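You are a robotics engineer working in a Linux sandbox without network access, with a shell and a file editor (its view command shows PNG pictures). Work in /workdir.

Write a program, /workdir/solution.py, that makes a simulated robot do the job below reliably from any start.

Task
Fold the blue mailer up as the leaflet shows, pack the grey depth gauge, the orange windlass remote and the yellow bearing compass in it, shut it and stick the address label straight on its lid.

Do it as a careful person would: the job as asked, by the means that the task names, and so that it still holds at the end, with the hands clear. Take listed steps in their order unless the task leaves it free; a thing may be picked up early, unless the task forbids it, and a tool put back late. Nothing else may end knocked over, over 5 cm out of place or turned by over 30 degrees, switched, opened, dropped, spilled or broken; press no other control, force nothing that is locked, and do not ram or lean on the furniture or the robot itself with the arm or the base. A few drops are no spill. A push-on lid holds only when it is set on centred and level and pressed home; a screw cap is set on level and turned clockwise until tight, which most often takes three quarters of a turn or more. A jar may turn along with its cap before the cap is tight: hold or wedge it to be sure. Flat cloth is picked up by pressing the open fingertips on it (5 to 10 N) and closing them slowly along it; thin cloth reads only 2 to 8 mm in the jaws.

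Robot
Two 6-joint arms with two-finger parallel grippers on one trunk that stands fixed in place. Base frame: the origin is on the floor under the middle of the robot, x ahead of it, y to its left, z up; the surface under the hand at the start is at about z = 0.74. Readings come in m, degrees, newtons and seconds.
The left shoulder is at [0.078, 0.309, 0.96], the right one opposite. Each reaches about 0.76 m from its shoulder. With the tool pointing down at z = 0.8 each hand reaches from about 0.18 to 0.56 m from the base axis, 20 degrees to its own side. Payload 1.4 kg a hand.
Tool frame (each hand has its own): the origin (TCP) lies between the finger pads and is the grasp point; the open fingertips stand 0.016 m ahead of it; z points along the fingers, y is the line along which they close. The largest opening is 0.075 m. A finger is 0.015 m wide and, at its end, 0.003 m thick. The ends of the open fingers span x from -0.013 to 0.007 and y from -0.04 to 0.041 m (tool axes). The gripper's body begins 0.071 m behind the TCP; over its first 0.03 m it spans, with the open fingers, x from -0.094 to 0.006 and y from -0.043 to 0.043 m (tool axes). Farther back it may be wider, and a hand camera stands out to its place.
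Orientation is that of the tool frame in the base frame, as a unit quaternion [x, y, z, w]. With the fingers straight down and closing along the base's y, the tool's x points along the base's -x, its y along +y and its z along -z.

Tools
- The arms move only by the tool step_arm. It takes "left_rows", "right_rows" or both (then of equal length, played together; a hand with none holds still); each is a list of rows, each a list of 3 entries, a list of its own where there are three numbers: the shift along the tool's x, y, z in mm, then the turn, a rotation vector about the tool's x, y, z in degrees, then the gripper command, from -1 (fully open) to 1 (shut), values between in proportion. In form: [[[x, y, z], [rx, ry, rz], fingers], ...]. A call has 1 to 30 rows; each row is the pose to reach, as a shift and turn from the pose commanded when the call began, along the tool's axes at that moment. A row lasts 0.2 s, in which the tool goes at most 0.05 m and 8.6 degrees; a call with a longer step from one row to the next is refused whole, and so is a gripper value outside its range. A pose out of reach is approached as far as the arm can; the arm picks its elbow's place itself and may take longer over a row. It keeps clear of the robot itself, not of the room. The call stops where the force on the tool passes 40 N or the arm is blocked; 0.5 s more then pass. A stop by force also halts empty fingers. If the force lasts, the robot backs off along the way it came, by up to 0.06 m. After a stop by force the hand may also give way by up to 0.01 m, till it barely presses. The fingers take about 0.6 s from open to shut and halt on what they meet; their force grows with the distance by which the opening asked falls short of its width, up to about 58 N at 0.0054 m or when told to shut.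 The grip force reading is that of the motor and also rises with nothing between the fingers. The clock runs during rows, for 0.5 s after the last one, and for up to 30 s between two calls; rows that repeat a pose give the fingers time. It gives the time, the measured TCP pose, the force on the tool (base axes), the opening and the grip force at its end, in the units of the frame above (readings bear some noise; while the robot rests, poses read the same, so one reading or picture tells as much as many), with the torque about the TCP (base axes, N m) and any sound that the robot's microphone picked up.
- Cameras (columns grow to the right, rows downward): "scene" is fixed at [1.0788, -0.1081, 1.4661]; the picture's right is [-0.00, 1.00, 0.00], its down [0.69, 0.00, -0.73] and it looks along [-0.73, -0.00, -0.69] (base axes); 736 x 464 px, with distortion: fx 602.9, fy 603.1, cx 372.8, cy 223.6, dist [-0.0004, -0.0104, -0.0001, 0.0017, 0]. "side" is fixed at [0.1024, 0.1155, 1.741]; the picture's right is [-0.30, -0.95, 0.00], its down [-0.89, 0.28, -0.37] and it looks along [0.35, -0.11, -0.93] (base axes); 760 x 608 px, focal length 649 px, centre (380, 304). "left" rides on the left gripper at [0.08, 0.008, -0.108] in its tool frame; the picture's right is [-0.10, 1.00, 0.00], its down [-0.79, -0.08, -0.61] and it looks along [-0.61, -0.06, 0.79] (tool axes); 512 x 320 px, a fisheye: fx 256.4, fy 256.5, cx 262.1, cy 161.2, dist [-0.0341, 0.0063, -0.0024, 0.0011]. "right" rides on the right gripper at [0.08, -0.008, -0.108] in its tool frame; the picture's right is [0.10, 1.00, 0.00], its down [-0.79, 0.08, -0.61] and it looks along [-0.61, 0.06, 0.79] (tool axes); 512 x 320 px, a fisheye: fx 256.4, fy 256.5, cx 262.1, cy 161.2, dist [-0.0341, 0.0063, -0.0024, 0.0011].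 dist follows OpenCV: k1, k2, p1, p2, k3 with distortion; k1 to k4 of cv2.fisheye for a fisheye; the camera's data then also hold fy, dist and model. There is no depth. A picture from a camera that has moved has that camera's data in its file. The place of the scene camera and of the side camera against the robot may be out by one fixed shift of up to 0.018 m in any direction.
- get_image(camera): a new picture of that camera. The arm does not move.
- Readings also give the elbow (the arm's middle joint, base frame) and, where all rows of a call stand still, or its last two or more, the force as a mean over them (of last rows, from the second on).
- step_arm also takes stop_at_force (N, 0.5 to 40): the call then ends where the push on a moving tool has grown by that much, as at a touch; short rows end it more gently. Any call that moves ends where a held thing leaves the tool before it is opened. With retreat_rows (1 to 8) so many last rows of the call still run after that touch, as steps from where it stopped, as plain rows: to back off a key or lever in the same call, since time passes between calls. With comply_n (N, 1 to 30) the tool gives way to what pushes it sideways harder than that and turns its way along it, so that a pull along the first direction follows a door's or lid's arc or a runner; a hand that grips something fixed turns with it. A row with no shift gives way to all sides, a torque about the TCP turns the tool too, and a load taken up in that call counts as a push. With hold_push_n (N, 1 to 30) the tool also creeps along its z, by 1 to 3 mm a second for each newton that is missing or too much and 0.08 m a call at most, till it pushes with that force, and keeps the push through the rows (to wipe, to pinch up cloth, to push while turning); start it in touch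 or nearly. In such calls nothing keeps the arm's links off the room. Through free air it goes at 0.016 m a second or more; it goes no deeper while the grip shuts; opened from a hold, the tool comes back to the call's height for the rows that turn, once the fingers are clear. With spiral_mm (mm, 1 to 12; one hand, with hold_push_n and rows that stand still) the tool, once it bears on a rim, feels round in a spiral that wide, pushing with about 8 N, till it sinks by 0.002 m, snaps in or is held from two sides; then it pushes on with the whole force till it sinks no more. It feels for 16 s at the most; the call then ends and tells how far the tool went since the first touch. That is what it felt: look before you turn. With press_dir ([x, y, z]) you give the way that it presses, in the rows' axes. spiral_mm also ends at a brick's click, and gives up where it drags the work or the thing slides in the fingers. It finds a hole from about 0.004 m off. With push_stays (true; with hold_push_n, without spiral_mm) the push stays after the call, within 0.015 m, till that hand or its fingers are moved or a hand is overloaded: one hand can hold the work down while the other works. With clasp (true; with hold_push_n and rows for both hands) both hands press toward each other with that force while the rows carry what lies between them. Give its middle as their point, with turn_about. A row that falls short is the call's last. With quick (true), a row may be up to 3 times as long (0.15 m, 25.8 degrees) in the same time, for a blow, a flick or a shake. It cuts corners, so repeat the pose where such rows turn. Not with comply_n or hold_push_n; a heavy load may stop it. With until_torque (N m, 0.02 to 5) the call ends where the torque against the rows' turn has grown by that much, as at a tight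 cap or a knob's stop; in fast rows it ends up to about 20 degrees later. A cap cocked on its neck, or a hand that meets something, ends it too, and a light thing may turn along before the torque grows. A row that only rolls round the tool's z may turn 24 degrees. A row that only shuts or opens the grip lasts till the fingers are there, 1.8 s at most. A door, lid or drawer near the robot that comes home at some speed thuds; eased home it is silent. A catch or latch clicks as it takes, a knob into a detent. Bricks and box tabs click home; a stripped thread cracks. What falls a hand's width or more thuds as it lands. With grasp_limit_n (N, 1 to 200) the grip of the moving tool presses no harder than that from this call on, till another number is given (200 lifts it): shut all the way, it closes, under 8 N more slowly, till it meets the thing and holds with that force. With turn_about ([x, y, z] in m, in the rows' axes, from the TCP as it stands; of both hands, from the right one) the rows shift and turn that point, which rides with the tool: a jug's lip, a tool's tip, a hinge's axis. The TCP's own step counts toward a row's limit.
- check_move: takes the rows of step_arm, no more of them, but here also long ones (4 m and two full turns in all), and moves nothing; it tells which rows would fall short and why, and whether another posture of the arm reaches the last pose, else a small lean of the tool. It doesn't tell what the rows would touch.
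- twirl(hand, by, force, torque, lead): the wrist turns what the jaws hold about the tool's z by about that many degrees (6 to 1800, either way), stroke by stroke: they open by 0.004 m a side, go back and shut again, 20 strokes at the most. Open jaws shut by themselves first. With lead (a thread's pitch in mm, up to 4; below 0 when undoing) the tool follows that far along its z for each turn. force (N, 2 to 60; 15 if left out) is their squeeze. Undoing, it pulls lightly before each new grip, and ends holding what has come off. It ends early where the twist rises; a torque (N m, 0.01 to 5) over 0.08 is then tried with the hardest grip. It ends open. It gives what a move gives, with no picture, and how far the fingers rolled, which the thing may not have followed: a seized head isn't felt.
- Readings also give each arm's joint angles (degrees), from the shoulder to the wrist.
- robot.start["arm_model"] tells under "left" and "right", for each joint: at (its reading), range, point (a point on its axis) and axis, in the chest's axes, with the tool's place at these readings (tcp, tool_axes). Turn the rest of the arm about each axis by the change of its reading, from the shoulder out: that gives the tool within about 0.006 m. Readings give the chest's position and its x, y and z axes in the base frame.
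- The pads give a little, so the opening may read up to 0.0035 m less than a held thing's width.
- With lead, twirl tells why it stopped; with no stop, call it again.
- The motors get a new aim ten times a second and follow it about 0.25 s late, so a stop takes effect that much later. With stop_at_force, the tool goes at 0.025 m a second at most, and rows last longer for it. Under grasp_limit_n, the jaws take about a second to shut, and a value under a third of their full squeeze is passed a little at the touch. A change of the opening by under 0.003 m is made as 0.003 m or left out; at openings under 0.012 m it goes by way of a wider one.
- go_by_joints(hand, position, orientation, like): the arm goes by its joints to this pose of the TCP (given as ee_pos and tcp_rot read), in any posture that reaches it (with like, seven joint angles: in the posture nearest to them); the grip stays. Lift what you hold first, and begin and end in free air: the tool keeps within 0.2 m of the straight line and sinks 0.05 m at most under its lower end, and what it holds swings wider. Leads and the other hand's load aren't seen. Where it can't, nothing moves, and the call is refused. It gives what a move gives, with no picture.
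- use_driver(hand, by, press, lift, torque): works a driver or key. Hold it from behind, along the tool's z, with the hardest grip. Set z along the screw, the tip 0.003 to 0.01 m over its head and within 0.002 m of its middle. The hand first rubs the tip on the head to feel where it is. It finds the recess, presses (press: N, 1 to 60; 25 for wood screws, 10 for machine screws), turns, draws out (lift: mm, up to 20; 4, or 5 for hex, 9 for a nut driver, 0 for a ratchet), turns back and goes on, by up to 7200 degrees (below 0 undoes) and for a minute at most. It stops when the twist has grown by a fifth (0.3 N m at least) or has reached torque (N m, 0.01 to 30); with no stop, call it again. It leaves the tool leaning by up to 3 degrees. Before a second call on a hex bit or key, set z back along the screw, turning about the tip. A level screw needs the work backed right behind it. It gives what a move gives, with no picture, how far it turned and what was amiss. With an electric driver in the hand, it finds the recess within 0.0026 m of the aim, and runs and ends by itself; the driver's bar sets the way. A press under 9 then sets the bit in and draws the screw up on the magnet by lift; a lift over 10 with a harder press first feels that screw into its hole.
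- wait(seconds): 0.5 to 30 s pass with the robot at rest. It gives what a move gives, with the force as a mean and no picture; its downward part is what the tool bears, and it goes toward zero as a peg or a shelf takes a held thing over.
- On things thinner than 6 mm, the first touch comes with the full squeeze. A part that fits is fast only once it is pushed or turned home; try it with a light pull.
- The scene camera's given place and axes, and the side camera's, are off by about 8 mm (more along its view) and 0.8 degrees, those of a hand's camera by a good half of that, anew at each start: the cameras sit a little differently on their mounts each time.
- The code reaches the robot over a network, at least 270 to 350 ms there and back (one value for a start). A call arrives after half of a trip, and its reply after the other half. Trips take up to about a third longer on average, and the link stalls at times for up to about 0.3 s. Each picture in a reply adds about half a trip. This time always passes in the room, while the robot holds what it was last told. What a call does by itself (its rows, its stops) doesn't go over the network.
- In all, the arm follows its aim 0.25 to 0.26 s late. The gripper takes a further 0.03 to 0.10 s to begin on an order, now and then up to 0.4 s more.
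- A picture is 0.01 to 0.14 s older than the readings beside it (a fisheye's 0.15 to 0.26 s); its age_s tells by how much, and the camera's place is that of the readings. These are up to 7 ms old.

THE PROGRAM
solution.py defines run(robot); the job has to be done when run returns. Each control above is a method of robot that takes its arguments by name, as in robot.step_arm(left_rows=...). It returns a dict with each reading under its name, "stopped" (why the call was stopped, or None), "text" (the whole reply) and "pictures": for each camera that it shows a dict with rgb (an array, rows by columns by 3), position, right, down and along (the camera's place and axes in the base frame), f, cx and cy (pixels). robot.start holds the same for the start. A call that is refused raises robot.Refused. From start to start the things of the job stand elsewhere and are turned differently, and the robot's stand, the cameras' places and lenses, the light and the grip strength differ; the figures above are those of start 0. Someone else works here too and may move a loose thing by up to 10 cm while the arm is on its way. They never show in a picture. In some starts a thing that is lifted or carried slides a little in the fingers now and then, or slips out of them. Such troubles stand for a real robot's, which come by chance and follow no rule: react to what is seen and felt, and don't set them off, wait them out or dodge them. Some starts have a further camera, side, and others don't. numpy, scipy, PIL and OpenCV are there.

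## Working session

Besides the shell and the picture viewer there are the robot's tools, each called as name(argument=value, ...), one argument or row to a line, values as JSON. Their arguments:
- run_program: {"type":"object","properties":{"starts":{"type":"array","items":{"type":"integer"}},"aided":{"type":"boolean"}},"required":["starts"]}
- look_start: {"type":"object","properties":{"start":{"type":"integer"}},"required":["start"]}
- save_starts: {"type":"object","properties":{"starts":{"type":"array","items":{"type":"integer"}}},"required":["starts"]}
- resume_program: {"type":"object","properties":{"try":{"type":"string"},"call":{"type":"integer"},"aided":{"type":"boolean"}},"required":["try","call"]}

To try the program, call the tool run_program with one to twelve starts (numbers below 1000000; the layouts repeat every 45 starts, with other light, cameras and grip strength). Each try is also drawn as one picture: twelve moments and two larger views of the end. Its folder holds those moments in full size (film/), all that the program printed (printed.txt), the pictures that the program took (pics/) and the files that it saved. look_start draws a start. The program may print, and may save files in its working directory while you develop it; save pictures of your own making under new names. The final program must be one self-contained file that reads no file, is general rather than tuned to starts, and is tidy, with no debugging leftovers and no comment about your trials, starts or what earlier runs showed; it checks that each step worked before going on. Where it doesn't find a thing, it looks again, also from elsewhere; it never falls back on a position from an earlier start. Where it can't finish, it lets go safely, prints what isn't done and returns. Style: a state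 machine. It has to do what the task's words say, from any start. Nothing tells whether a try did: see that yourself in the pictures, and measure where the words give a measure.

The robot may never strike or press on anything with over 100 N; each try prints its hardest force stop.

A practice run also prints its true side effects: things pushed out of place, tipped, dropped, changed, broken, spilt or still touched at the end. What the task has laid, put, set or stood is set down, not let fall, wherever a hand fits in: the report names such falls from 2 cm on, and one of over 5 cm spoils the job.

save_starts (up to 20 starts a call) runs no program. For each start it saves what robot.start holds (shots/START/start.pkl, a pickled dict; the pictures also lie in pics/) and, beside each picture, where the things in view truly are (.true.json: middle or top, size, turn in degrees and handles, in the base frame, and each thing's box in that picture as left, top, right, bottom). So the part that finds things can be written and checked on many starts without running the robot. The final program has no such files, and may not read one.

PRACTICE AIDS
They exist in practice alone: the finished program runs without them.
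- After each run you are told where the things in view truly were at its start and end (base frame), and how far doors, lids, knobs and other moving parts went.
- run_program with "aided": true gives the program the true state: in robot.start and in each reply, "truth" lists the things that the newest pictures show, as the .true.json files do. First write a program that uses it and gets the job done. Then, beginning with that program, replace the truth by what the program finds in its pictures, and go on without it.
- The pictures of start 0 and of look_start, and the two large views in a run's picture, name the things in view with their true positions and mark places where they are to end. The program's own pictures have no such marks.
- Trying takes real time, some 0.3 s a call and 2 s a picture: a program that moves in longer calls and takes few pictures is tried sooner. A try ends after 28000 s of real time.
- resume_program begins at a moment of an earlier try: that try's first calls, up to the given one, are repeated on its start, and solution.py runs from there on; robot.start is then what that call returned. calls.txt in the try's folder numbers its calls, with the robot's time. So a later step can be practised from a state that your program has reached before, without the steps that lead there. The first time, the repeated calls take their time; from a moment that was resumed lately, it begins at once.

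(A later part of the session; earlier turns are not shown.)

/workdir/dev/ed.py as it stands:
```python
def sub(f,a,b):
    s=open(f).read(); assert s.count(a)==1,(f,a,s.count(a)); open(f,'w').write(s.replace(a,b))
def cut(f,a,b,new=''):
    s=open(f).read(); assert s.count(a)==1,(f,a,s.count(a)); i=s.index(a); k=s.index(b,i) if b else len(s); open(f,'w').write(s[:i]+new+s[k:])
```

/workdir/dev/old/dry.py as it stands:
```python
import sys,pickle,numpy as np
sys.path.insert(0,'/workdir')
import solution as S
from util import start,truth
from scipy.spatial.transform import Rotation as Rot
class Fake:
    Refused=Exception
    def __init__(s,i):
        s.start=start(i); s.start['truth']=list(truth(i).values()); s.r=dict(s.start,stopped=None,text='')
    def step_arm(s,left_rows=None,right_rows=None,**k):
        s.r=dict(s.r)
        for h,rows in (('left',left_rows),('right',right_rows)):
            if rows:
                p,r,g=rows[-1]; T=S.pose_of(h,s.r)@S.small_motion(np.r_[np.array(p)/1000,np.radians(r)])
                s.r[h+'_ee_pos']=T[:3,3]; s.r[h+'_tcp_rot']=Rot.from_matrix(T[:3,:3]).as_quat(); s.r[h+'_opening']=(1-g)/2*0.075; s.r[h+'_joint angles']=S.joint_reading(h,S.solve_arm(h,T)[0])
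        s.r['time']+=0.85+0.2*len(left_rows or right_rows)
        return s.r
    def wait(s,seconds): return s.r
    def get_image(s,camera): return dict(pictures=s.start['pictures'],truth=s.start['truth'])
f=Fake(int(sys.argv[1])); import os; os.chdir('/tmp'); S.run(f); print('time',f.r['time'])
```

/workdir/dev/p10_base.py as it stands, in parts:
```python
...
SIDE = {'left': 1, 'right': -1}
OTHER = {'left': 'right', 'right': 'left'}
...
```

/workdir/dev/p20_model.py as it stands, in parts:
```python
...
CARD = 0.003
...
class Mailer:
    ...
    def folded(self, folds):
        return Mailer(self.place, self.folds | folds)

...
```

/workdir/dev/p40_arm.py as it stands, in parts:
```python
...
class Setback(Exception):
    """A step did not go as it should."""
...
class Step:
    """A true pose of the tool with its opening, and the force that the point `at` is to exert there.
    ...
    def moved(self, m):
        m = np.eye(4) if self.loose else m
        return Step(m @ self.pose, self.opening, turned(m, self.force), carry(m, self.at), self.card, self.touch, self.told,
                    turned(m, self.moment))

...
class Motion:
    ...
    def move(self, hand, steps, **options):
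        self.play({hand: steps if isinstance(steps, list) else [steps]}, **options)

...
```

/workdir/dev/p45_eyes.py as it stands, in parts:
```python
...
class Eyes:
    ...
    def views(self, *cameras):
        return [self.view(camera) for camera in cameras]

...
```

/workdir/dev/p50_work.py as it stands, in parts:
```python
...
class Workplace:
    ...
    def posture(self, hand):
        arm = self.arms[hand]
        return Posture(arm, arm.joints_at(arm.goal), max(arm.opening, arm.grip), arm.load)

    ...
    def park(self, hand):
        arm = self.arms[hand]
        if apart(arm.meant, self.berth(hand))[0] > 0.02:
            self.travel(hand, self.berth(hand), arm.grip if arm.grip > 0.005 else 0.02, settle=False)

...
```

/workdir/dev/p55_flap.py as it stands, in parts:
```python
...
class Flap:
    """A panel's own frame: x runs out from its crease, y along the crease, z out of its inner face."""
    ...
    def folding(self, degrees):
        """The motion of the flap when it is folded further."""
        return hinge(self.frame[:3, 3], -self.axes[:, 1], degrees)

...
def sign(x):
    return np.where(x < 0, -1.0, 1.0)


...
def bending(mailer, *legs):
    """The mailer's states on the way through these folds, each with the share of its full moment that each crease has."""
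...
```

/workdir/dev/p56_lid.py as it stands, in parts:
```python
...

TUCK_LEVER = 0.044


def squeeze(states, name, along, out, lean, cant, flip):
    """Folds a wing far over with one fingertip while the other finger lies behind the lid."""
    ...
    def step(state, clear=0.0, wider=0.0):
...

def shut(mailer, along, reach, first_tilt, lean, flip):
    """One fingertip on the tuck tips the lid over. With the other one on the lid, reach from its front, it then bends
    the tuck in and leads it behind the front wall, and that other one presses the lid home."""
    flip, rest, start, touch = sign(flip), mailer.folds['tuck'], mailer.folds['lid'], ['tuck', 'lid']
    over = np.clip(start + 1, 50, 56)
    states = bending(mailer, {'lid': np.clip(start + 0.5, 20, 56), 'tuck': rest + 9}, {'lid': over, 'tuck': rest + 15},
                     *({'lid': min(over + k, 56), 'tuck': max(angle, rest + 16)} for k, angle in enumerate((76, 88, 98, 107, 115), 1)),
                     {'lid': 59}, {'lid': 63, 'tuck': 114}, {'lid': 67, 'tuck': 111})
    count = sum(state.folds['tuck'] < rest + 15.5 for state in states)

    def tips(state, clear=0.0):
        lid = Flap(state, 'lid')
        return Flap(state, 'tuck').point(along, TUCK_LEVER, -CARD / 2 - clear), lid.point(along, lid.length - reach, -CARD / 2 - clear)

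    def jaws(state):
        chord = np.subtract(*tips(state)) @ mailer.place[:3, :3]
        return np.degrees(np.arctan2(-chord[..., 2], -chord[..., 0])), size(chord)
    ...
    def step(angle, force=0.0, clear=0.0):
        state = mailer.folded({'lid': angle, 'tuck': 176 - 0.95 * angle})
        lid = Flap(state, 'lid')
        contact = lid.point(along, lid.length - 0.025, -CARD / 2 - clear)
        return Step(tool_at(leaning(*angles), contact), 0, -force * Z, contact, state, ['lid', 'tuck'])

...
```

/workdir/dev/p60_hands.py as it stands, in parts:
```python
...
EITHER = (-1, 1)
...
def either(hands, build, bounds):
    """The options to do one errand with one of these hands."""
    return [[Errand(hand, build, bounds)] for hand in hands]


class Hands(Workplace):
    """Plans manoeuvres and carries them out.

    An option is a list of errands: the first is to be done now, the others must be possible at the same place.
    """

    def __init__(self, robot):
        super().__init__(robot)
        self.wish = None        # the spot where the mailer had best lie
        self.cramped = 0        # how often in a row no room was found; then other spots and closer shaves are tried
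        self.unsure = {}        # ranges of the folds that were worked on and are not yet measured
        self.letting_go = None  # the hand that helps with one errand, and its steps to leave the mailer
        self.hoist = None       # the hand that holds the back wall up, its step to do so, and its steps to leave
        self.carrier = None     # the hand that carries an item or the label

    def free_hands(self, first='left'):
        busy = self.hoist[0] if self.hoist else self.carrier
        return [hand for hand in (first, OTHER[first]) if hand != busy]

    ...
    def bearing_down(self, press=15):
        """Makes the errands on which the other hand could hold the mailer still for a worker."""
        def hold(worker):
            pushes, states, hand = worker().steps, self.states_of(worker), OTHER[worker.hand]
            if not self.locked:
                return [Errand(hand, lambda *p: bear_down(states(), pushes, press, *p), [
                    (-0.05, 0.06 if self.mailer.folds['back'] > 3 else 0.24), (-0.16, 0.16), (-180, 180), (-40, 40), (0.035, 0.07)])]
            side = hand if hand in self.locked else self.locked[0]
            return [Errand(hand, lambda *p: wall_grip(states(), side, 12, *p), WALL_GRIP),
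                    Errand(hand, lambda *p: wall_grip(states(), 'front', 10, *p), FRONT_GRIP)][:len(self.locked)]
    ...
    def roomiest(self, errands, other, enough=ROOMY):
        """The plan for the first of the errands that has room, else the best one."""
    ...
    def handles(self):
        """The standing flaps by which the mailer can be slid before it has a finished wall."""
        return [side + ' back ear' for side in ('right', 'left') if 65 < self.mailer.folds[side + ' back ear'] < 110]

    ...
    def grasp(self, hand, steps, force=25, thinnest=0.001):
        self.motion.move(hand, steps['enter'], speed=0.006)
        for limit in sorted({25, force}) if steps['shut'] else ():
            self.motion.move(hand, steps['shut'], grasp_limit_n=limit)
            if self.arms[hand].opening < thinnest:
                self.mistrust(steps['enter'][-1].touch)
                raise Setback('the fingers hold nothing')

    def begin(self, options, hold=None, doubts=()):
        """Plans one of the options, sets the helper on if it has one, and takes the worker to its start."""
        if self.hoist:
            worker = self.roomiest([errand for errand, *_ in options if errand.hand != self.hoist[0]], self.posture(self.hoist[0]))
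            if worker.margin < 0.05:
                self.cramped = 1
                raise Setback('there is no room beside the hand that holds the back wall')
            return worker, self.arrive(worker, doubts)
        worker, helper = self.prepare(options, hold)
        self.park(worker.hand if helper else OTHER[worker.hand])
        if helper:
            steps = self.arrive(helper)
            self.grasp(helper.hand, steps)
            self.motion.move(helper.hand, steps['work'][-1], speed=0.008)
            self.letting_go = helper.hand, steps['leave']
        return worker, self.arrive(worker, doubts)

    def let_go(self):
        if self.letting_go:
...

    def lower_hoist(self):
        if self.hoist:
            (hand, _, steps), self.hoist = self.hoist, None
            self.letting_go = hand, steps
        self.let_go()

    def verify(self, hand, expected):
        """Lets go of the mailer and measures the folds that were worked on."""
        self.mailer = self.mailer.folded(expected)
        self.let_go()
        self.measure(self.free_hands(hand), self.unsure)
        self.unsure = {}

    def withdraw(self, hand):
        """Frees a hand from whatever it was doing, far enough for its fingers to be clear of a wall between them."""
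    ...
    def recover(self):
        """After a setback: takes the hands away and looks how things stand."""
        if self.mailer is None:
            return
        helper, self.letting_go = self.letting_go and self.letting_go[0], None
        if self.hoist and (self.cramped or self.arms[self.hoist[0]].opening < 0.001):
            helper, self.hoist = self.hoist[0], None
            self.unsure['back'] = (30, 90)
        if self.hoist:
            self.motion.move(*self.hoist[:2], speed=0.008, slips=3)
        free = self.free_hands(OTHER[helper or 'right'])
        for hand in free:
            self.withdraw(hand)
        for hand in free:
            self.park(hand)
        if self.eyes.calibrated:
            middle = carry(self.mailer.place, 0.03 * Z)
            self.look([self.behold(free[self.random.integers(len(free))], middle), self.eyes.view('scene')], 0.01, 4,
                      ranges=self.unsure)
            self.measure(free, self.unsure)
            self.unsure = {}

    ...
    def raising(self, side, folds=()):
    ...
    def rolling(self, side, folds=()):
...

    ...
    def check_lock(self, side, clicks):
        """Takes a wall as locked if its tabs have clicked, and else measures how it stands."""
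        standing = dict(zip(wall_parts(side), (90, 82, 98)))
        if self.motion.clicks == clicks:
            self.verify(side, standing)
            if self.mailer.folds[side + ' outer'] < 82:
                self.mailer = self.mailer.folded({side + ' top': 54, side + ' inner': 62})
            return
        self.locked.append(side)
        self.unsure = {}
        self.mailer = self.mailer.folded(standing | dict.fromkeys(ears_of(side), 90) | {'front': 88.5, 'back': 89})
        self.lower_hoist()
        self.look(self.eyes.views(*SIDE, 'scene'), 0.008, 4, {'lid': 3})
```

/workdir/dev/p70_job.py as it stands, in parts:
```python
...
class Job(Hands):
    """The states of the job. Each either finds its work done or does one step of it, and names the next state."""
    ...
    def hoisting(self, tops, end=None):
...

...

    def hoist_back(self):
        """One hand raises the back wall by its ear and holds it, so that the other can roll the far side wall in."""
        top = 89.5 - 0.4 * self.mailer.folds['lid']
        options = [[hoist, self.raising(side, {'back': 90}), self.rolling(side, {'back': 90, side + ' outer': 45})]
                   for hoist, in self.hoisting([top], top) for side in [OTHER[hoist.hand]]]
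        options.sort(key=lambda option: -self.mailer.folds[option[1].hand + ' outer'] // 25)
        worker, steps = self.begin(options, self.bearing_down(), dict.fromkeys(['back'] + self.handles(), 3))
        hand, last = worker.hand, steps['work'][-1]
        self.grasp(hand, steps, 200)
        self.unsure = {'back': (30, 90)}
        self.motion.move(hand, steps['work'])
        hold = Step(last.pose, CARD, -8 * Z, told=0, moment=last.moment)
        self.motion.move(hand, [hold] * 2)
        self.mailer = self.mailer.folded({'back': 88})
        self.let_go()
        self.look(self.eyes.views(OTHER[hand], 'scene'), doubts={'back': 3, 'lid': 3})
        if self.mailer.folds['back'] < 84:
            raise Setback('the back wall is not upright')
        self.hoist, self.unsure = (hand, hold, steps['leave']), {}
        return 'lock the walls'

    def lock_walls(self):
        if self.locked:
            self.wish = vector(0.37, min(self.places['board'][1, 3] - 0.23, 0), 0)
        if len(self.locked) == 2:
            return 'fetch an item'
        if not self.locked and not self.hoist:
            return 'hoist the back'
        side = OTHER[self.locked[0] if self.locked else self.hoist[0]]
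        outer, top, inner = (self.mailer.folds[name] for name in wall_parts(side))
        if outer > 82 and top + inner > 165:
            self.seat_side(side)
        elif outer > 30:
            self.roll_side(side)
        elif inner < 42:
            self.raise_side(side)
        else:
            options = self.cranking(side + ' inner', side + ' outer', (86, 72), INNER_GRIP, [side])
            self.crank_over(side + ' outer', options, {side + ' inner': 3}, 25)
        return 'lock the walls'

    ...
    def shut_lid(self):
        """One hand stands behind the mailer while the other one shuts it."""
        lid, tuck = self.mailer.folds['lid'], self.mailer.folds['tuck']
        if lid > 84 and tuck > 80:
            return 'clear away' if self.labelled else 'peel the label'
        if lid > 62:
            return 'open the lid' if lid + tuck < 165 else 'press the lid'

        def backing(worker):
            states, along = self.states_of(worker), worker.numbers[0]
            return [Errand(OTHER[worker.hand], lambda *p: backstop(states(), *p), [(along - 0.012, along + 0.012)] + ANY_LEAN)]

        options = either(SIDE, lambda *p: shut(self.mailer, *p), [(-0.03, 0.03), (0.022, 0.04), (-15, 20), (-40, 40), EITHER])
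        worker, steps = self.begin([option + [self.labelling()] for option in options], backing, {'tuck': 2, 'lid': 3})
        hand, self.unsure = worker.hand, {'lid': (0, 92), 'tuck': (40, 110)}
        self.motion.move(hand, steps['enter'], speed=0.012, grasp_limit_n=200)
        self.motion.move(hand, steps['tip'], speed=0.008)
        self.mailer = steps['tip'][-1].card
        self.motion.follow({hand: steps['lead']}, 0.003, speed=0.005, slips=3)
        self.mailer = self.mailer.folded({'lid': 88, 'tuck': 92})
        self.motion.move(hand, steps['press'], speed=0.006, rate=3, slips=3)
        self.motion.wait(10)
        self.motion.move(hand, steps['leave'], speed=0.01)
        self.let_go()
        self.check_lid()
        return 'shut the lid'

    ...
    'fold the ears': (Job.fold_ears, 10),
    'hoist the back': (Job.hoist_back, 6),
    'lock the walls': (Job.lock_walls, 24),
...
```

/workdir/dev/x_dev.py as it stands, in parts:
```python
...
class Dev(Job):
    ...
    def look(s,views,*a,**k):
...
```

```bash
cd /workdir/dev; sed -n 1,175p p55_flap.py; cat dry.py; cat t102.py
```

```text
# ---------------------------------------------------------------- ways to fold a flap
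# Each of these builds a manoeuvre from a few numbers, or a stack of manoeuvres from arrays of them.

FINGER_RIM = np.array([(x, side * np.interp(-z, (-0.016, 0, 0.03, 0.055), (0.0025, 0.004, 0.012, 0.022)), z)
                       for z in np.arange(TIP, -0.05, -0.003) for x in (0.007, z - 0.021) for side in (1, -1)])
CREASE_MOMENTS, TABLE_FRICTION = (0.6, 1.1), 0.6


def depth_inside(name, points, way=None):
    """How far points of the flat blank lie inside a panel, or how far it is from them to its outline along a way."""
    bounds = BOUNDS[NAMES.index(name)]
    bounds = bounds[size(bounds[:, :2]) > 0]
    depths = bounds[:, 2] - points[..., :2] @ bounds[:, :2].T
    if way is not None:
        depths = depths / np.maximum(way[..., :2] @ bounds[:, :2].T, 0.01)
    return depths.min(-1)


class Flap:
    """A panel's own frame: x runs out from its crease, y along the crease, z out of its inner face."""

    def __init__(self, mailer, name):
        _, point, axis, outline = PANELS[name]
        self.flat = frame(np.array([cross(Z, axis), -axis, Z]).T, point)
        self.frame, self.name = mailer.panel(name) @ self.flat, name
        self.axes, self.run = self.frame[:3, :3], -axis.sum()
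        own = (outline - point[:2]) @ self.flat[:2, :2]
        self.length, self.moment = own[:, 0].max(), CREASE_MOMENTS[abs(axis).argmax()] * np.ptp(own[:, 1])
        self.middle = self.run * own[:, 1].mean()

    def point(self, along, out, up=0.0):
        """along is the blank's u or v, whichever runs along the crease."""
        return carry(self.frame, vector(out, self.run * along, up))

    def folding(self, degrees):
        """The motion of the flap when it is folded further."""
        return hinge(self.frame[:3, 3], -self.axes[:, 1], degrees)

    def inside(self, along, out, way=None):
        return depth_inside(self.name, carry(self.flat, vector(out, self.run * along, 0)),
                            None if way is None else turned(self.flat, way))


def corner(lean):
    """The x of the fingertip's corner that leads when the tool leans about its y."""
    return 0.0005 - 0.0055 * np.tanh(lean / 3)


def sign(x):
    return np.where(x < 0, -1.0, 1.0)


def backed_off(pose, distance):
    return pose @ shift(0, 0, -distance)


def edge_pinch(mailer, name, along, flip, lean, top):
    """Lifts a flap by top degrees: one fingertip bears down on its crease while the other squeezes its edge."""
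    flap, flip, press, rest = Flap(mailer.folded({name: 0}), name), sign(flip), 17, mailer.folds[name]
    span = flap.length * math.cos(math.radians(rest)) + 0.004
    touch = [n for n in NAMES if CARRIED[NAMES.index(n), NAMES.index(name)]]

    def step(angle=0, out=0.0, tilt=0, height=0.0, force=0.0, share=0.0, told=None, card=None, opening=span):
        rotation = flap.axes @ turn(Y, math.degrees(CARD / span) + tilt) @ leaning(-90 * flip, 0, lean)
        foot = flap.point(along, opening - 0.005 + out, height - CARD / 2)
        pose = flap.folding(angle) @ tool_at(rotation, foot, vector(corner(lean), flip * opening / 2, TIP))
        at = carry(pose, vector(corner(lean), flip * opening * (share - 0.5), TIP))
        return Step(pose, opening, -force * Z, at, card, touch, told)

    if rest < 3:
        hover = step(0, 0.005, 3, 0.015, card=mailer)
        land = [step(0, 0.005, 3), step(0, 0.005, 3, 0, 2, 1), step(0, -0.001, 3, 0, 0.5, 1), step(force=3, share=0.5),
                step(force=press, share=0.15, card=mailer)]
    else:
        wide = min(span + 0.01, OPEN)
        hover = step(height=0.015 + flap.length * math.sin(math.radians(rest)), card=mailer, opening=wide)
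        land = [step(0, 0, -2, 0.002, opening=wide), step(0, 0, -2, 0.002, press, card=mailer, opening=wide)]
    return Manoeuvre(
        liking=top / 60 - (lean / 50) ** 2, hover=[hover], land=land,
        squeeze=[step(force=press, share=0.15 * (rest < 3), told=span / 2)] * 3,
        lift=[step(top * k / 12, force=press, told=span / 2, card=mailer if k % 6 == 0 else None) for k in range(1, 13)],
        leave=[step(top, force=press / 2, told=OPEN), step(top, told=OPEN, card=mailer),
               step(top, height=0.035 + 0.6 * flap.length * math.sin(math.radians(rest)), told=OPEN, card=mailer)])


def springs_to(top):
    """Where a crease comes to rest after it was held at top degrees for a while."""
    return 0.59 * top - 4


def bending(mailer, *legs):
    """The mailer's states on the way through these folds, each with the share of its full moment that each crease has."""
    rest, most, now, states = dict(mailer.folds), dict(mailer.folds), mailer.folds, []
    for leg in legs:
        count = 1 + int(max(abs(angle - now[name]) for name, angle in leg.items()) / 24)
        for share in np.arange(1, count + 1) / count:
            state = mailer.folded(now | {name: now[name] + share * (angle - now[name]) for name, angle in leg.items()})
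            for name, angle in state.folds.items():
                most[name] = max(most[name], angle)
                rest[name] = min(max(rest[name], springs_to(most[name])), angle)
                state.efforts[name] = (angle - rest[name]) / 42
            states.append(state)
        now = states[-1].folds
    return states


def crank(mailer, name, creases, fold, ease, press, along, out, slant, flip, gap=0.022):
    """Takes a flap by its faces and leads it through the states of fold and of ease, bearing down meanwhile.

    creases are those that bend, from the flap inward; the last one takes the downward push.
    """
    first, touch, heading = Flap(mailer, name), [name], turn(Z, slant)
    depth = np.clip(first.inside(along, out, heading[..., 0]), 0, 0.06)
    held = tool_at(heading @ turn(Y, 90) @ leaning(90 * sign(flip)), vector(out, first.run * along, 0))

    def step(state, loaded=True, opening=CARD, told=0, back=0.0):
        pose = Flap(state, name).frame @ backed_off(held, back)
        if not loaded:
            return Step(pose, opening, card=state, touch=touch, told=told)
        outer, root = Flap(state, creases[0]), Flap(state, creases[-1])
        at, foot = (f.point((pose[..., :3, 3] - f.frame[:3, 3]) @ f.axes[:, 1] * f.run, 0) for f in (outer, root))
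        own, inner = (state.efforts[f.name] * f.moment for f in (outer, root))
        down = -press * max(state.efforts.values()) * Z
        return Step(pose, opening, (inner - own) / root.length * root.axes[:, 2] + down, at, state, touch, told,
                    cross(foot - at, down) - own * outer.axes[:, 1])

    last = (fold + ease)[-1]
    return Manoeuvre(
        margins=[(first.inside(along, out) - 0.008) / 0.005, (0.045 - depth) / 0.015],
        hover=[Step(first.frame @ backed_off(held, depth + 0.014), gap, card=mailer)],
        enter=[step(mailer, False, gap, gap)], shut=[Step(first.frame @ held, CARD, told=0)] * 2,
        work=[step(state) for state in fold], ease=[step(state) for state in ease],
        leave=[step(last, False, gap, gap, back) for back in (0, 0, depth + 0.016)])


def bearing(flap, rotation, along, depth, clear=0.0):
    """The pose in which the shut fingers bear on a flap's edge or outer face, where they touch, a margin, and the
    way that their side runs there. They reach past the edge by depth, or as far as the table lets them."""
    local = flap.axes.T @ rotation
    past = local[..., 2, 2] < 0
    down = unit(vector(np.where(past, local[..., 0, 2], -1), 0, local[..., 2, 2] * past))
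    away = vector(np.maximum(-down[..., 2], 1e-3), 0, np.minimum(down[..., 0], -0.05))
    rim = (FINGER_RIM - (0, 0, TIP)) @ np.swapaxes(local, -1, -2)

    def touching(reach):
        tip = vector(flap.length, flap.run * along, 0) + scaled(down, reach)
        points = rim + tip[..., None, :]
        needed = np.minimum((-CARD / 2 - points[..., 2]) / away[..., 2:], (flap.length - points[..., 0]) / away[..., :1]).max(-1)
        return tip + scaled(away, needed + clear), needed

    (short, _), (tip, needed) = touching(depth - 0.008), touching(depth)
    ramp = turned(flap.axes, unit(tip - short))
    sunk = TABLE - 0.001 - carry(flap.frame, tip)[..., 2] - (rim @ flap.axes[2]).min(-1)
    pose = frame(position=scaled(ramp, np.maximum(sunk, 0) / np.minimum(ramp[..., 2], -0.3))) @ flap.frame @ tool_at(local, tip)
    contact = flap.point(along, flap.length - depth * np.clip(local[..., 2, 2] * 4, 0, 1))
    return pose, contact, np.minimum((-away[..., 2] - 0.3) / 0.35, (0.02 - needed) / 0.008), ramp


def crease_force(state, name, crease, contact):
    """The force at a point of a panel that just bends a crease."""
    flap, root = Flap(state, name), Flap(state, crease)
    lever = (contact - root.frame[:3, 3]) @ flap.axes[:, 0]
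    return scaled(flap.axes[:, 2], root.moment / np.maximum(lever, 0.02))


def push(states, name, crease, along, depth, *angles):
    """Folds a crease through the states, the shut fingers behind a flap; angles are those of the tool at the start and end.

    A flap that leads another crease curls up by itself unless the fingers come under it at a shallow slope.
    The front wall grows stiffer toward the end, where it bends its flat ears back against the side walls.
    """
    begin, end, touch, margins, ramps = np.array(angles[:3]), np.array(angles[3:]), [name], [], []
    folds = [state.folds[crease] for state in states]
from lib import *
import multiprocessing as mp, sys
TH=pickle.load(open('things.pkl','rb')); PEEK=False
class Nobody:
    dry=1
    class Refused(Exception): pass
    def __init__(s,i): s.start=start(i)
def order(s,tool,**k):
    s.robot.n+=1; s.reply=dict(s.reply,stopped=None,text='')
    for h,a in s.arms.items():
        if tool=='step_arm' and h+'_rows' in k:
            a.reading=a.goal.copy(); j=s.robot.job
            a.opening=max(a.grip,a.opening if j.carrier==h and a.grip==0 and j.item else 0)
            if k.get('rate')==1.5: s.clicks+=1
Motion.order=order
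_play=Motion.play
def play(s,paths,**k):
    _play(s,paths,**k)
    for h,p in paths.items():
        if p[-1].told!=p[-1].opening: s.arms[h].opening=float(p[-1].opening)
    if k.get('grasp_limit_n')==6: s.clicks+=1
Motion.play=play
class F:
    quality=1
    def shows(s,n): return True
class Dry(Dev):
    def survey(j):
        i=j.i=I[0]; T=truth(i); B,m,L,q,c=TH[i]
        j.mailer=Mailer(on_table((*T['blue mailer']['centre'][:2],T['blue mailer']['yaw']+90))); j.eyes.calibrated=True
        for h in SIDE:
            v=j.eyes.last[h]=View(j.eyes.robot.start['pictures'][h]); v.camera=h; v.nominal=inverse(j.arms[h].nominal.tool(j.arms[h].reading))@v.pose
        j.eyes.view=lambda c:j.eyes.imagine(c,[j.arms[c].pose],0.02)[0] if c in SIDE else None
        if i in(3,16,21): L=frame(np.eye(3),({3:.69,16:.635,21:.635}[i],-.05,TABLE))
        j.note('board',B); j.note('leaflet',L); t=T['address label']; j.note('label',frame(turn(Z,t['yaw']+90),(*t['centre'][:2],FEEDER_TOP)))
        for n in ITEMS: j.note(n,frame(turn(Z,T[n]['yaw']),(*T[n]['centre'][:2],BOARD_TOP)))
        j.room.edge=pickle.load(open('edges.pkl','rb'))[i]; P('edge',j.room.edge)
        j.wish=vector(0.385,min(B[1,3]-0.34,-0.06),5)
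        if len(sys.argv)>3:
            j.mailer=Mailer(on_table((.37,min(B[1,3]-.25,0),0)),{n:90. for n in NAMES[1:] if 'wing' not in n and n not in('lid','tuck')}|{'front':88,'back':88.5,'left top':80,'right top':80,'left inner':100,'right inner':100}); j.locked=list(SIDE); return 'lock the walls'
        return 'crease the flaps'
    def look(j,views,*a,**k): f=F(); f.views=views; return f
    def sight(j,name,views): j.note(name,j.places[name]); return True
    def check_grip(j,*a): return True
    def check_lid(j): j.unsure={}
    def grasp(j,hand,steps,force=25,thinnest=0): Job.grasp(j,hand,steps,force,-1)
refine=lambda views,shape,place,*a,**k:(place,1)
freeze=lambda j:None
I=[0]; OUT=[None]
def P(*a): LINES.append(' '.join(str(x) for x in a)); print(LINES[-1],file=OUT[0],flush=True)
import lib; lib.P=P; lib.refine=refine; lib.freeze=freeze; lib.PEEK=False
def one(i):
    I[0]=i; LINES.clear(); t=time.process_time(); OUT[0]=open('/workdir/dev/dry/%d.txt'%i,'w')
    j,state,sets=drive(Nobody(i),cls=Dry,until=sys.argv[2] if len(sys.argv)>2 else 'done',patience=5)
    return '%d %s calls %d slides %d cpu %.0f %s'%(i,state,j.motion.robot.n,sum('slide True' in l for l in LINES),time.process_time()-t,sets)
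if __name__=='__main__':
    with mp.Pool(2) as pool:
        for r in pool.imap(one,eval(sys.argv[1])): print(r,flush=True)
from lib import *
M=Mailer(np.eye(4),{'back':90,'front':89.5})
def edge(l,t):
    m=M.folded({'lid':l,'tuck':t}); f=Flap(m,'tuck'); w=Flap(m,'front'); return 1000*(f.point(0,f.length,-CARD/2)-w.point(0,w.length,CARD/2))[[0,2]]
if __name__=='__main__':
  print([(l,t,edge(l,t).round()) for l,t in((54,107),(55,115),(59,115),(63,114),(67,111))])
  for run in sorted(glob.glob('/workdir/runs/07[1257]_start*')):
    C=pickle.load(open(run+'/calls.pkl','rb')); path=[]
    tr=open(run+'/trace.txt').read(); m=re.search(r'shut the lid.*\n(?:.*\n){0,4}? +choose (\S+) (\w) \[(.*?)\].*help',tr)
    for c in C:
        if 'shut_lid' in c['stack'][:3] and c.get('truth') and 'follow' in c['stack']:
            T={SHORT(t['name']):t['now'] for t in c['truth'] if 'now' in t}
            if 'lid' in T and 'tuck' in T: path.append((T['lid'],T['tuck']))
    if not path or not m: continue
    P_=np.array(path); E=np.array([edge(*p) for p in P_]); k=np.argmax(E[:,1]<0)
    x=np.interp(0,-E[max(k-1,0):k+1,1],E[max(k-1,0):k+1,0]) if (E[:,1]<0).any() else 99
    n=[float(v) for v in m[3].split(',')]
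    print(os.path.basename(run)[1:3]+'_'+os.path.basename(run)[9:],m[2],m[1],'reach %.0f lean %.0f'%(1000*n[1],n[3]),'x%.0f'%x,' '.join('%.0f/%.0f'%tuple(p) for p,q in zip(P_,np.r_[P_[1:],[[0,0]]]) if abs(p-q).max()>2))
```

```bash
cd /workdir/dev; sed -n 175,310p p55_flap.py; sed -n 1,30p p10_base.py; grep -n "hoist" x_dev.py
```

```text
    folds = [state.folds[crease] for state in states]

    def step(state, clear=0.0, effort=0.0):
        share = (state.folds[crease] - folds[0]) / (max(folds) - folds[0])
        rotation = states[0].place[:3, :3] @ leaning(*(begin + share * (end - begin)))
        pose, contact, margin, ramp = bearing(Flap(state, name), rotation, along, depth, clear)
        margins.append(margin), ramps.append(ramp[..., 2])
        return Step(pose, 0, effort * crease_force(state, name, crease, contact), contact, state, touch)

    enter, leave = step(states[0], 0.006), step(states[-1], 0.008)
    fold = [step(state, 0, min(1, (angle - folds[0]) / 28) + (name == 'front') * max(0, angle - 135) / 7)
            for state, angle in zip(states[:-1], folds)]
    ease = [step(state, 0, (state.folds[crease] - folds[-1]) / (max(folds) - folds[-1]))
            for state in states[-3::-1] if state.folds[crease] > folds[-1]]
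    shallow = (ramps[0] + 0.92) / 0.16 if name != crease else 2
    return Manoeuvre(
        margins=[np.min(margins, 0), shallow], liking=-(abs(end - begin).sum(0) / 300) ** 2,
        hover=[Step(backed_off(enter.pose, depth + 0.014), 0, card=states[0], touch=touch)], enter=[enter], fold=fold,
        leave=ease + [leave, Step(backed_off(leave.pose, depth + 0.016), 0, card=states[-1], touch=touch)])


def wall_parts(side):
    return [side + part for part in (' outer', ' top', ' inner')]


def ears_of(side):
    return [side + ' front ear', side + ' back ear']


def roll(mailer, side, along, lean, tilt):
    """Rolls a raised side wall over the ears and squeezes it shut; one finger leads it and the other backs it.

    The leading fingertip first pushes close to the narrow top strip, so that both of the strip's creases give.
    Their springs then share the bend, which takes the tabs down into their slots.
    """
    outer, _, inner = parts = wall_parts(side)
    flip, base, gap = SIDE[side], Flap(mailer.folded({outer: 0}), outer), 0.034
    rest, touch = np.array([mailer.folds[name] for name in parts]), parts + ears_of(side)

    def state(folds):
        return mailer.folded(dict(zip(parts, folds)))

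    def turned_by(degrees):
        return base.axes @ turn(Y, degrees) @ leaning(-90 * flip, 0, lean)

    def leading(folds, out, push, opening=gap, clear=0.0):
        folds = np.maximum(folds, rest)
        card = state(folds)
        flap = Flap(card, inner)
        contact = flap.point(along, out, -CARD / 2 - clear)
        pose = tool_at(turned_by(np.maximum(tilt, min(112 - folds.sum(), 48))), contact,
                       vector(corner(lean), -flip * (opening / 2 + np.interp(folds.sum(), (150, 190), (0.003, 0.001))), TIP))
        return Step(pose, opening, push * unit(flap.axes[:, 2] - 0.3 * (folds.sum() > 160) * base.axes[:, 0]), contact, card, touch)

    def combing(height, share, folds, opening=gap, down=0.0, told=None, cant=0.0):
        back = base.point(along, CARD / 2, height - CARD / 2)
        pose = tool_at(turned_by(share * tilt - cant), back, vector(corner(lean), flip * opening / 2, TIP))
        return Step(pose, opening, -down * Z - 0.8 * (told is None) * base.axes[:, 0], None, state(folds), touch, told)

    enter, home, thick = leading(rest, 0.012, 0, 0.048, 0.007), (90, 85, 95), 0.0098
    bend = [leading((angle, 0, rest[2] + 3), 0.012, push, opening) for angle, push, opening in
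            ((0, 0, 0.048), (60, 0.4, 0.041), (75, 0.7, gap))]
    bend += [leading(folds, out, push) for folds, out, push in (
        ((90, 6, 28), 0.012, 2.2), ((90, 14, 36), 0.014, 3.9), ((90, 30, 42), 0.017, 3.5), ((90, 48, 45), 0.021, 2.9),
        ((90, 64, 48), 0.026, 2.4))]
    return Manoeuvre(
        liking=-((lean + 25) / 50) ** 2 - ((tilt - 24) / 25) ** 2 + 5 * along, snug=0.3,
        hover=[Step(backed_off(enter.pose, 0.035), enter.opening, card=mailer, touch=touch)], enter=[enter], bend=bend,
        comb=[combing(height, share, folds, down=down) for height, share, folds, down in (
            (0.047, 0.7, (90, 70, 48), 3), (0.042, 0.3, (90, 85, 48), 4), (0.03, 0, (90, 98, 50), 4), (0.015, 0, (90, 98, 58), 3))],
        squeeze=[combing(0.015, 0, folds, opening, 1, cant=1) for opening, folds in ((0.025, (90, 90, 75)), (0.017, home))],
        shut=[combing(0.015, 0, home, thick, told=0, cant=cant) for cant in (1, 1, 5, 5)],
        drag=[combing(height, 0, home, thick, down, 0, 2) for height, down in ((0.015, 0), (0.013, 8), (0.009, 14))],
        again=[combing(height, 0, home, 0.014, cant=1) for height in (0.012, 0.012, 0.018)],
        leave=[combing(height, 0, home, 0.026, told=0.026) for height in (0.012, 0.012, 0.09)])


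def seat(mailer, side, along, flip, askew, lean, opening):
    """Presses on the top of a rolled wall with both fingertips, each across it."""
    touch = wall_parts(side) + ears_of(side)
    ridge = Flap(mailer, side + ' top').point(along, 0.0045, -CARD / 2)
    rotation = mailer.place[:3, :3] @ leaning(90 * sign(flip) + askew, 0, lean)

    def step(up=0.0, force=0.0):
        return Step(tool_at(rotation, ridge + up * Z), opening, -force * Z, None, mailer, touch)

    return Manoeuvre(
        liking=-(askew / 25) ** 2 - (lean / 20) ** 2 - (along / 0.03) ** 2 + 8 * opening,
        hover=[step(0.02)], enter=[step(0.002)], work=[step(0, 6), step(-0.001, 18), step(-0.002, 28)], leave=[step(), step(0.03)])


def bear_down(states, pushes, press, u, v, yaw, lean, opening):
    """Holds the mailer down with both fingertips on one of the panels that lie flat through all the states.

    Only the friction under the fingertips keeps the worker's pushes from swivelling the mailer about them.
    """
    flat = np.all([state.frames()[:, 2, 2] > 0.99 for state in states], 0)
    panels = [name for name in ('floor', 'back', 'lid', 'left outer', 'right outer') if flat[NAMES.index(name)]]
    pose = states[0].place @ tool_at(leaning(yaw, 0, lean), vector(u, v, CARD), vector(corner(lean), 0, TIP))
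    across = scaled(turned(turn(Z, yaw), Y)[..., :2], opening / 2 + 0.002)
    tips = vector(u, v) + np.array([across, -across])
    inside = np.max([depth_inside(name, tips).min(0) for name in panels], 0)
    swivel = np.max([abs(cross(step.at - pose[..., :3, 3], step.force)[..., 2] + step.moment[2])
                     for step in pushes if step.force[2] > -0.7 * size(step.force)], 0, initial=0)
    return Manoeuvre(
        margins=[(inside - 0.003) / 0.006, 2 - 2 * swivel / (TABLE_FRICTION * press * opening / 2)], liking=-0.1 * (abs(v) > 0.1),
        hover=[Step(shift(0, 0, 0.025) @ pose, opening, card=states[0])], enter=[Step(pose, opening)], shut=[],
        work=[Step(pose, opening, -press * Z, card=state, touch=panels) for state in states],
        leave=[Step(pose, opening), Step(shift(0, 0, 0.025) @ pose, opening, card=states[-1])])


def wall_grip(states, side, press, along, depth, lean, flip):
    """Takes the mailer by a finished wall, and carries it or holds it down through the states."""
    first, last = states[0], states[-1]
    if side == 'front':
        touch, thick, yaw, spot = [side], CARD, 0, vector(-0.0625, along, 0.07 - depth)
    else:
        touch = wall_parts(side) + ears_of(side)
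        thick, yaw, spot = 0.0095, 90, vector(along, SIDE[side] * 0.1, 0.07 - depth)
    held = tool_at(leaning(yaw + 90 * sign(flip), 0, lean), spot)

    def step(card, opening=thick, told=0, up=0.0, down=0.0):
        return Step(card.place @ shift(0, 0, up) @ held, opening, -down * Z, None, card, touch, told)

    return Manoeuvre(
        liking=-(lean / 60) ** 2,
        hover=[step(first, 0.03, 0.03, depth + 0.02)], enter=[step(first, 0.03, 0.03)], shut=[step(first)] * 2,
        work=[step(state, down=press) for state in states],
        leave=[step(last), step(last, 0.03, 0.03), step(last, 0.03, 0.03), step(last, 0.03, 0.03, depth + 0.02)])


def stroke(mailer, name, crease, top, end, press, *grip, gap=0.022):
    """Cranks a crease to top degrees by a flap, and eases it back to end."""
    states = bending(mailer, {crease: top}, {crease: end})
    count = 1 + int(np.argmax([state.folds[crease] for state in states]))
    return crank(mailer, name, [crease], states[:count], states[count:], press, *grip, gap=gap)
"""Folds the blue mailer up, packs the gauge, the remote and the compass, shuts it and sticks the label on its lid.

The job is the state machine STATES at the end of this file. It rests on
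- a model of the mailer (panels and creases) that is fitted to the pictures before and after each fold,
- a calibration of both arms and all cameras on the flat blank,
- manoeuvres with free numbers (grip, lean, place), which are chosen for the most room to the joints' ends and all things.
A step that does not go as it should raises a Setback: the hands withdraw, look again, and the state is entered anew.
"""
import contextlib
import copy
import functools
import math
import re

import cv2
import numpy as np
from scipy.optimize import least_squares
from scipy.spatial.transform import Rotation


# ---------------------------------------------------------------- rigid motions
# Most of these also take stacks of vectors, angles or frames.

X, Y, Z = np.eye(3)


def vector(*parts):
    return np.stack(np.broadcast_arrays(*parts), -1).astype(float)


26:        if isinstance(o,dict): return {k:plain(v) for k,v in o.items() if k not in('robot','pictures','truth','arm_model','random','letting_go','step','hoist','taken')}
43:    j.motion.arms=j.eyes.arms=j.arms; j.motion.robot=j.eyes.robot=robot; j.random=np.random.default_rng(1); j.letting_go=None; j.hoist=None
```

```bash
cd /workdir/dev; python3 - <<'EOF'
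from ed import *
# A: the hoist
sub('p60_hands.py','''class Hands(Workplace):
''','''class Hoist:
    """A hand that holds the back wall up by an ear: its step to do so, and its steps to leave or to ease the wall down."""

    def __init__(self, hand, steps):
        start, last = steps['enter'][-1], steps['work'][-1]
        self.hand, self.leave, self.extra = hand, steps['leave'], 0
        self.hold = Step(last.pose, CARD, -8 * Z, told=0, moment=last.moment)
        self.down = steps['work'][::-1] + [Step(start.pose, CARD, card=start.card, told=0)]

    def further(self, mailer, degrees):
        """Aims to hold the wall that much higher."""
        motion = Flap(mailer, 'back').folding(degrees)
        self.hold, self.leave = self.hold.moved(motion), [step.moved(motion) for step in self.leave]
        self.extra += degrees


class Hands(Workplace):
''')
sub('p60_hands.py',"self.hoist = None       # the hand that holds the back wall up, its step to do so, and its steps to leave","self.hoist = None       # while a hand holds the back wall up")
sub('p60_hands.py',"busy = self.hoist[0] if self.hoist","busy = self.hoist.hand if self.hoist")
sub('p60_hands.py','''            worker = self.roomiest([errand for errand, *_ in options if errand.hand != self.hoist[0]], self.posture(self.hoist[0]))
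''','''            busy = self.hoist.hand
            worker = self.roomiest([errand for errand, *_ in options if errand.hand != busy], self.posture(busy))
''')
cut('p60_hands.py','    def lower_hoist(self):','    def verify(','''    def end_hoist(self):
        if self.hoist:
            self.letting_go, self.hoist = (self.hoist.hand, self.hoist.leave), None
        self.let_go()

    def lower_hoist(self):
        """Eases the back wall down before letting go of it: were it to spring back, the lid would tip the blank over."""
        hoist, self.hoist = self.hoist, None
        self.unsure['back'] = (30, 90)
        self.motion.move(hoist.hand, hoist.down, speed=0.012, slips=3)
        self.mailer = self.mailer.folded({'back': hoist.down[-1].card.folds['back']})
        self.withdraw(hoist.hand)
        self.park(hoist.hand)

''')
sub('p60_hands.py','''        self.lower_hoist()
        self.look(self.eyes.views(*SIDE''','''        self.end_hoist()
        self.look(self.eyes.views(*SIDE''')
sub('p60_hands.py','''        if self.hoist and (self.cramped or self.arms[self.hoist[0]].opening < 0.001):
            helper, self.hoist = self.hoist[0], None
            self.unsure['back'] = (30, 90)
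        if self.hoist:
            self.motion.move(*self.hoist[:2], speed=0.008, slips=3)
''','''        if self.hoist and self.arms[self.hoist.hand].opening < 0.001:
            helper, self.hoist = self.hoist.hand, None
            self.unsure['back'] = (30, 90)
        if self.hoist:
            with contextlib.suppress(Setback):
                self.motion.move(self.hoist.hand, self.hoist.hold, speed=0.008, slips=3)
''')
sub('p60_hands.py','''        for hand in free:
            self.park(hand)
        if self.eyes.calibrated:''','''        for hand in free:
            self.park(hand)
        if self.hoist and self.cramped:
            self.lower_hoist()
        if self.eyes.calibrated:''')
cut('p70_job.py','    def hoist_back(self):','    def lock_walls(','''    def hoist_back(self):
        """One hand raises the back wall by its ear and holds it, so that the other can roll the far side wall in."""
        if not self.hoist:
            top = 89.5 - 0.4 * self.mailer.folds['lid']
            options = [[hoist, self.raising(side, {'back': 90}), self.rolling(side, {'back': 90, side + ' outer': 45})]
                       for hoist, in self.hoisting([top], top) for side in [OTHER[hoist.hand]]]
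            options.sort(key=lambda option: -self.mailer.folds[option[1].hand + ' outer'] // 25)
            worker, steps = self.begin(options, self.bearing_down(), dict.fromkeys(['back'] + self.handles(), 3))
            self.grasp(worker.hand, steps, 200)
            self.unsure = {'back': (30, 90)}
            self.motion.move(worker.hand, steps['work'])
            self.hoist, self.unsure = Hoist(worker.hand, steps), {}
        self.mailer = self.mailer.folded({'back': 88})
        self.motion.move(self.hoist.hand, [self.hoist.hold] * 2, speed=0.006)
        self.let_go()
        self.look(self.eyes.views(OTHER[self.hoist.hand], 'scene'), doubts={'back': 3, 'lid': 3})
        lack = 88.5 - self.mailer.folds['back']
        if lack < 4:
            return 'lock the walls'
        if self.hoist.extra > 12:
            self.cramped = 1
            raise Setback('the back wall does not come upright')
        self.hoist.further(self.mailer, min(lack, 10))
        return 'hoist the back'

''')
sub('p70_job.py',"else self.hoist[0]]","else self.hoist.hand]")
sub('p70_job.py',"(Job.hoist_back, 6)","(Job.hoist_back, 12)")
# B: shutting
cut('p56_lid.py','def shut(mailer','    count = sum(','''def shut(mailer, higher, along, reach, first_tilt, lean, flip):
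    """One fingertip on the tuck tips the lid over. With the other one on the lid, reach from its front, it then bends
    the tuck in and leads it behind the front wall, and that other one presses the lid home.

    While the tuck is bent in, the lid is kept higher than usual by so many degrees.
    """
    flip, rest, start, touch = sign(flip), mailer.folds['tuck'], mailer.folds['lid'], ['tuck', 'lid']
    over = np.clip(start + 1, 48, 56)
    states = bending(mailer, {'lid': np.clip(start + 0.5, 20, 56), 'tuck': rest + 9}, {'lid': over, 'tuck': rest + 15},
                     *({'lid': max(lid - higher, over - 2.5 * k), 'tuck': max(tuck, rest + 16)} for k, (lid, tuck) in enumerate(BEND_IN, 1)),
                     *({'lid': lid, 'tuck': tuck} for lid, tuck in LEAD_IN))
''')
sub('p56_lid.py','''TUCK_LEVER = 0.044
''','''TUCK_LEVER = 0.044
BEND_IN = ((49, 76), (49, 88), (50, 98), (50, 107), (51, 114), (52, 119))  # the lid's and the tuck's angles
LEAD_IN = ((56, 118), (60, 116), (64, 113), (67, 111))
''')
sub('p70_job.py','''        options = either(SIDE, lambda *p: shut(self.mailer, *p), [(-0.03, 0.03), (0.022, 0.04), (-15, 20), (-40, 40), EITHER])
''','''        higher, hands = 3 * min(self.shuttings, 2), self.free_hands(OTHER[self.shutter])
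        options = either(hands, lambda *p: shut(self.mailer, higher, *p), [(-0.03, 0.03), (0.022, 0.04), (-15, 20), (-40, 40), EITHER])
''')
EOF
grep -n "^SIDE\|^OTHER" p*.py; sed -n 1,80p x_dev.py
```

```text
p10_base.py:123:SIDE = {'left': 1, 'right': -1}
p10_base.py:124:OTHER = {'left': 'right', 'right': 'left'}


# ---- development harness
import sys, pickle, glob, os, time, traceback, collections
np.set_printoptions(precision=3,suppress=True,linewidth=200)
SHORT=lambda n:n.replace('blue mailer ','').replace('lid wing','wing').replace('wall top','top').replace(' wall','').replace('lid tuck','tuck').replace('tuck flap','tuck')
ABB=lambda k:k.replace('right ','R').replace('left ','L').replace(' ear','E').replace('front','fr').replace('back','bk')
class Spy:
    def __init__(s,robot,n=0): s.r=robot; s.n=n; s.truth={}; s.log=[]; s.job=None; s.fresh={}
    def __getattr__(s,k):
        a=getattr(s.r,k)
        if k in('start','Refused') or not callable(a): return a
        def f(**kw):
            try: r=a(**kw)
            finally: s.n+=1
            if k=='get_image':
                for t in r.get('truth') or []: s.truth[t['name']]=t; s.fresh[t['name']]=s.n
                s.log.append(dict(n=s.n,cam=kw['camera'],truth=r.get('truth'),state=freeze(s.job)))
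            elif r.get('stopped') or any(w in r.get('text','') for w in('out of reach','sound','click','heard')): P('  !!',s.n,r.get('stopped'),[l[:150] for l in r['text'].split('\n') if not l.startswith(('left_','right_','chest','time','stopped'))])
            return r
        return f
LINES=[]
def P(*a): LINES.append(' '.join(str(x) for x in a))
def freeze(j):
    def plain(o):
        if isinstance(o,dict): return {k:plain(v) for k,v in o.items() if k not in('robot','pictures','truth','arm_model','random','letting_go','step','hoist','taken')}
        if isinstance(o,(list,tuple)): return type(o)(plain(v) for v in o)
        if type(o).__name__=='View': return dict(__cls='View',**{k:v for k,v in o.__dict__.items() if k in('size','focal','centre','fisheye','dist','nominal','camera')})
        if type(o).__name__ in('Arm','Motion','Eyes','Room','Mailer','Linkage') or o is j: return dict(__cls=type(o).__name__,**plain({k:v for k,v in o.__dict__.items() if not(k=='arms' and o is not j)}))
        if isinstance(o,np.ndarray): return o.copy()
        return o
    return plain(j)
def thaw(d,robot,cls=None):
    def build(o):
        if isinstance(o,dict) and '__cls' in o:
            x=object.__new__((cls or Dev) if o is d else globals()[o['__cls']]); x.__dict__.update({k:build(v) for k,v in o.items() if k!='__cls'}); return x
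        if isinstance(o,dict): return {k:build(v) for k,v in o.items()}
        if isinstance(o,(list,tuple)): return type(o)(build(v) for v in o)
        return o.copy() if isinstance(o,np.ndarray) else o
    j=build(d)
    for a in j.arms.values(): a.step=None
    for v in getattr(j.eyes,'last',{}).values(): v.mask=np.zeros(v.size[::-1],np.uint8)
    j.motion.arms=j.eyes.arms=j.arms; j.motion.robot=j.eyes.robot=robot; j.random=np.random.default_rng(1); j.letting_go=None; j.hoist=None
    j.room.__dict__.setdefault('edge',0.)
    for k,v in DEFAULTS.items(): j.__dict__.setdefault(k,copy.copy(v))
    return j
DEFAULTS={'put_off':[],'item':None,'cramped':0,'labelled':False,'taken':None}
def true_folds(j): return {SHORT(t['name']):t['now'] for t in j.motion.robot.truth.values() if 'now' in t}
def brief(F): return ' '.join('%s=%.0f'%(ABB(k),v) for k,v in F.items() if abs(v)>=1.5 and not 88.5<v<91.5 or k in('lid',) and abs(v)>1.5)
def errs(j):
    T=true_folds(j); F=j.motion.robot.fresh
    return ' '.join('%s %.0f/%.0f'%(ABB(k),j.mailer.folds[k],v) for k,v in T.items() if abs(v-j.mailer.folds[k])>2.5 and k.split()[-1] not in('top',) and not(k.split()[0] in j.locked and 'inner' in k))
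def tr(j,n):
    t=j.motion.robot.truth.get({'label':'address label'}.get(n,n))
    return '%s yaw %.0f tilt %.0f'%(t['centre'],t['yaw'],t['tilt']) if t else '-'
def sp(p): return '(%.3f %.3f %.0f)'%tuple(p)
class Dev(Job):
    def choose(s,options,hold=None):
        t=time.process_time(); r=super().choose(options,hold)
        P('  choose %.1f'%r[0],r[1].hand[0],r[1].numbers.round(3).tolist(),s.margins(r[1].hand,r[1].build(*r[1].numbers[:,None]))[0].round(1) if r[0]<.7 else '',*(('help %.1f'%r[2].margin,r[2].numbers.round(2).tolist()) if r[2] else ()),'%.0fs'%(time.process_time()-t)); return r
    def station(s,errands):
        t=time.process_time(); r=super().station(errands); P('  station %.1f'%r[0],sp(r[1]),errands[0].hand[0],'%.0fs'%(time.process_time()-t)); return r
    def plan(s,errand,other=None):
        r=super().plan(errand,other)
        if 'rake_item' in (sys._getframe(1).f_code.co_name,sys._getframe(2).f_code.co_name): P('  rake %.1f'%r.margin,np.round(errand.build.args,3).tolist(),r.numbers.round(3).tolist(),s.margins(r.hand,r.build(*r.numbers[:,None]))[0].round(1))
        return r
    def find_things(s):
        r=super().find_things(); P('  edge %.3f'%s.room.edge,[round(t['centre'][0]-.41,3) for n,t in s.motion.robot.truth.items() if 'basket' in n]); return r
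    def slide(s,spot):
        r=super().slide(spot); P('  slide',r,sp(spot),'->',sp(spot_of(s.mailer.place))); return r
    def look(s,views,*a,**k):
        f=super().look(views,*a,**k); R=k.get('ranges') or {}
        P('  ',s.motion.robot.n,'look',''.join(v.camera[0] for v in views),'q%.2f'%f.quality,sp(spot_of(s.mailer.place)),' '.join('%s=%.0f%s'%(ABB(n),f.mailer.folds[n],'' if f.shows(n) else '?') for n in R),'|',errs(s)); return f
    def sight(s,name,views):
        r=super().sight(name,views); P('  ',s.motion.robot.n,'sight',name.split()[-1],r,'%.2f'%MATCH[0],sp(spot_of(s.places[name])) if r else '',tr(s,name)); return r
    def check_grip(s,shape,views,doubt,sag=np.eye(4)):
        e=s.arms[s.carrier].pose@inverse(s.grip)@sag; r=super().check_grip(shape,views,doubt,sag); d=inverse(e)@MATCH[1] if len(MATCH)>1 else e
        P('  ',s.motion.robot.n,'grip',r,'%.2f'%MATCH[0],(1000*d[:2,3]).round(1),'%.1f'%yaw_of(d),'expected',e[:3,3].round(3),'%.0f'%yaw_of(e),tr(s,s.item or 'label')); return r
    def grasp(s,hand,steps,*a):
        try: super().grasp(hand,steps,*a)
```

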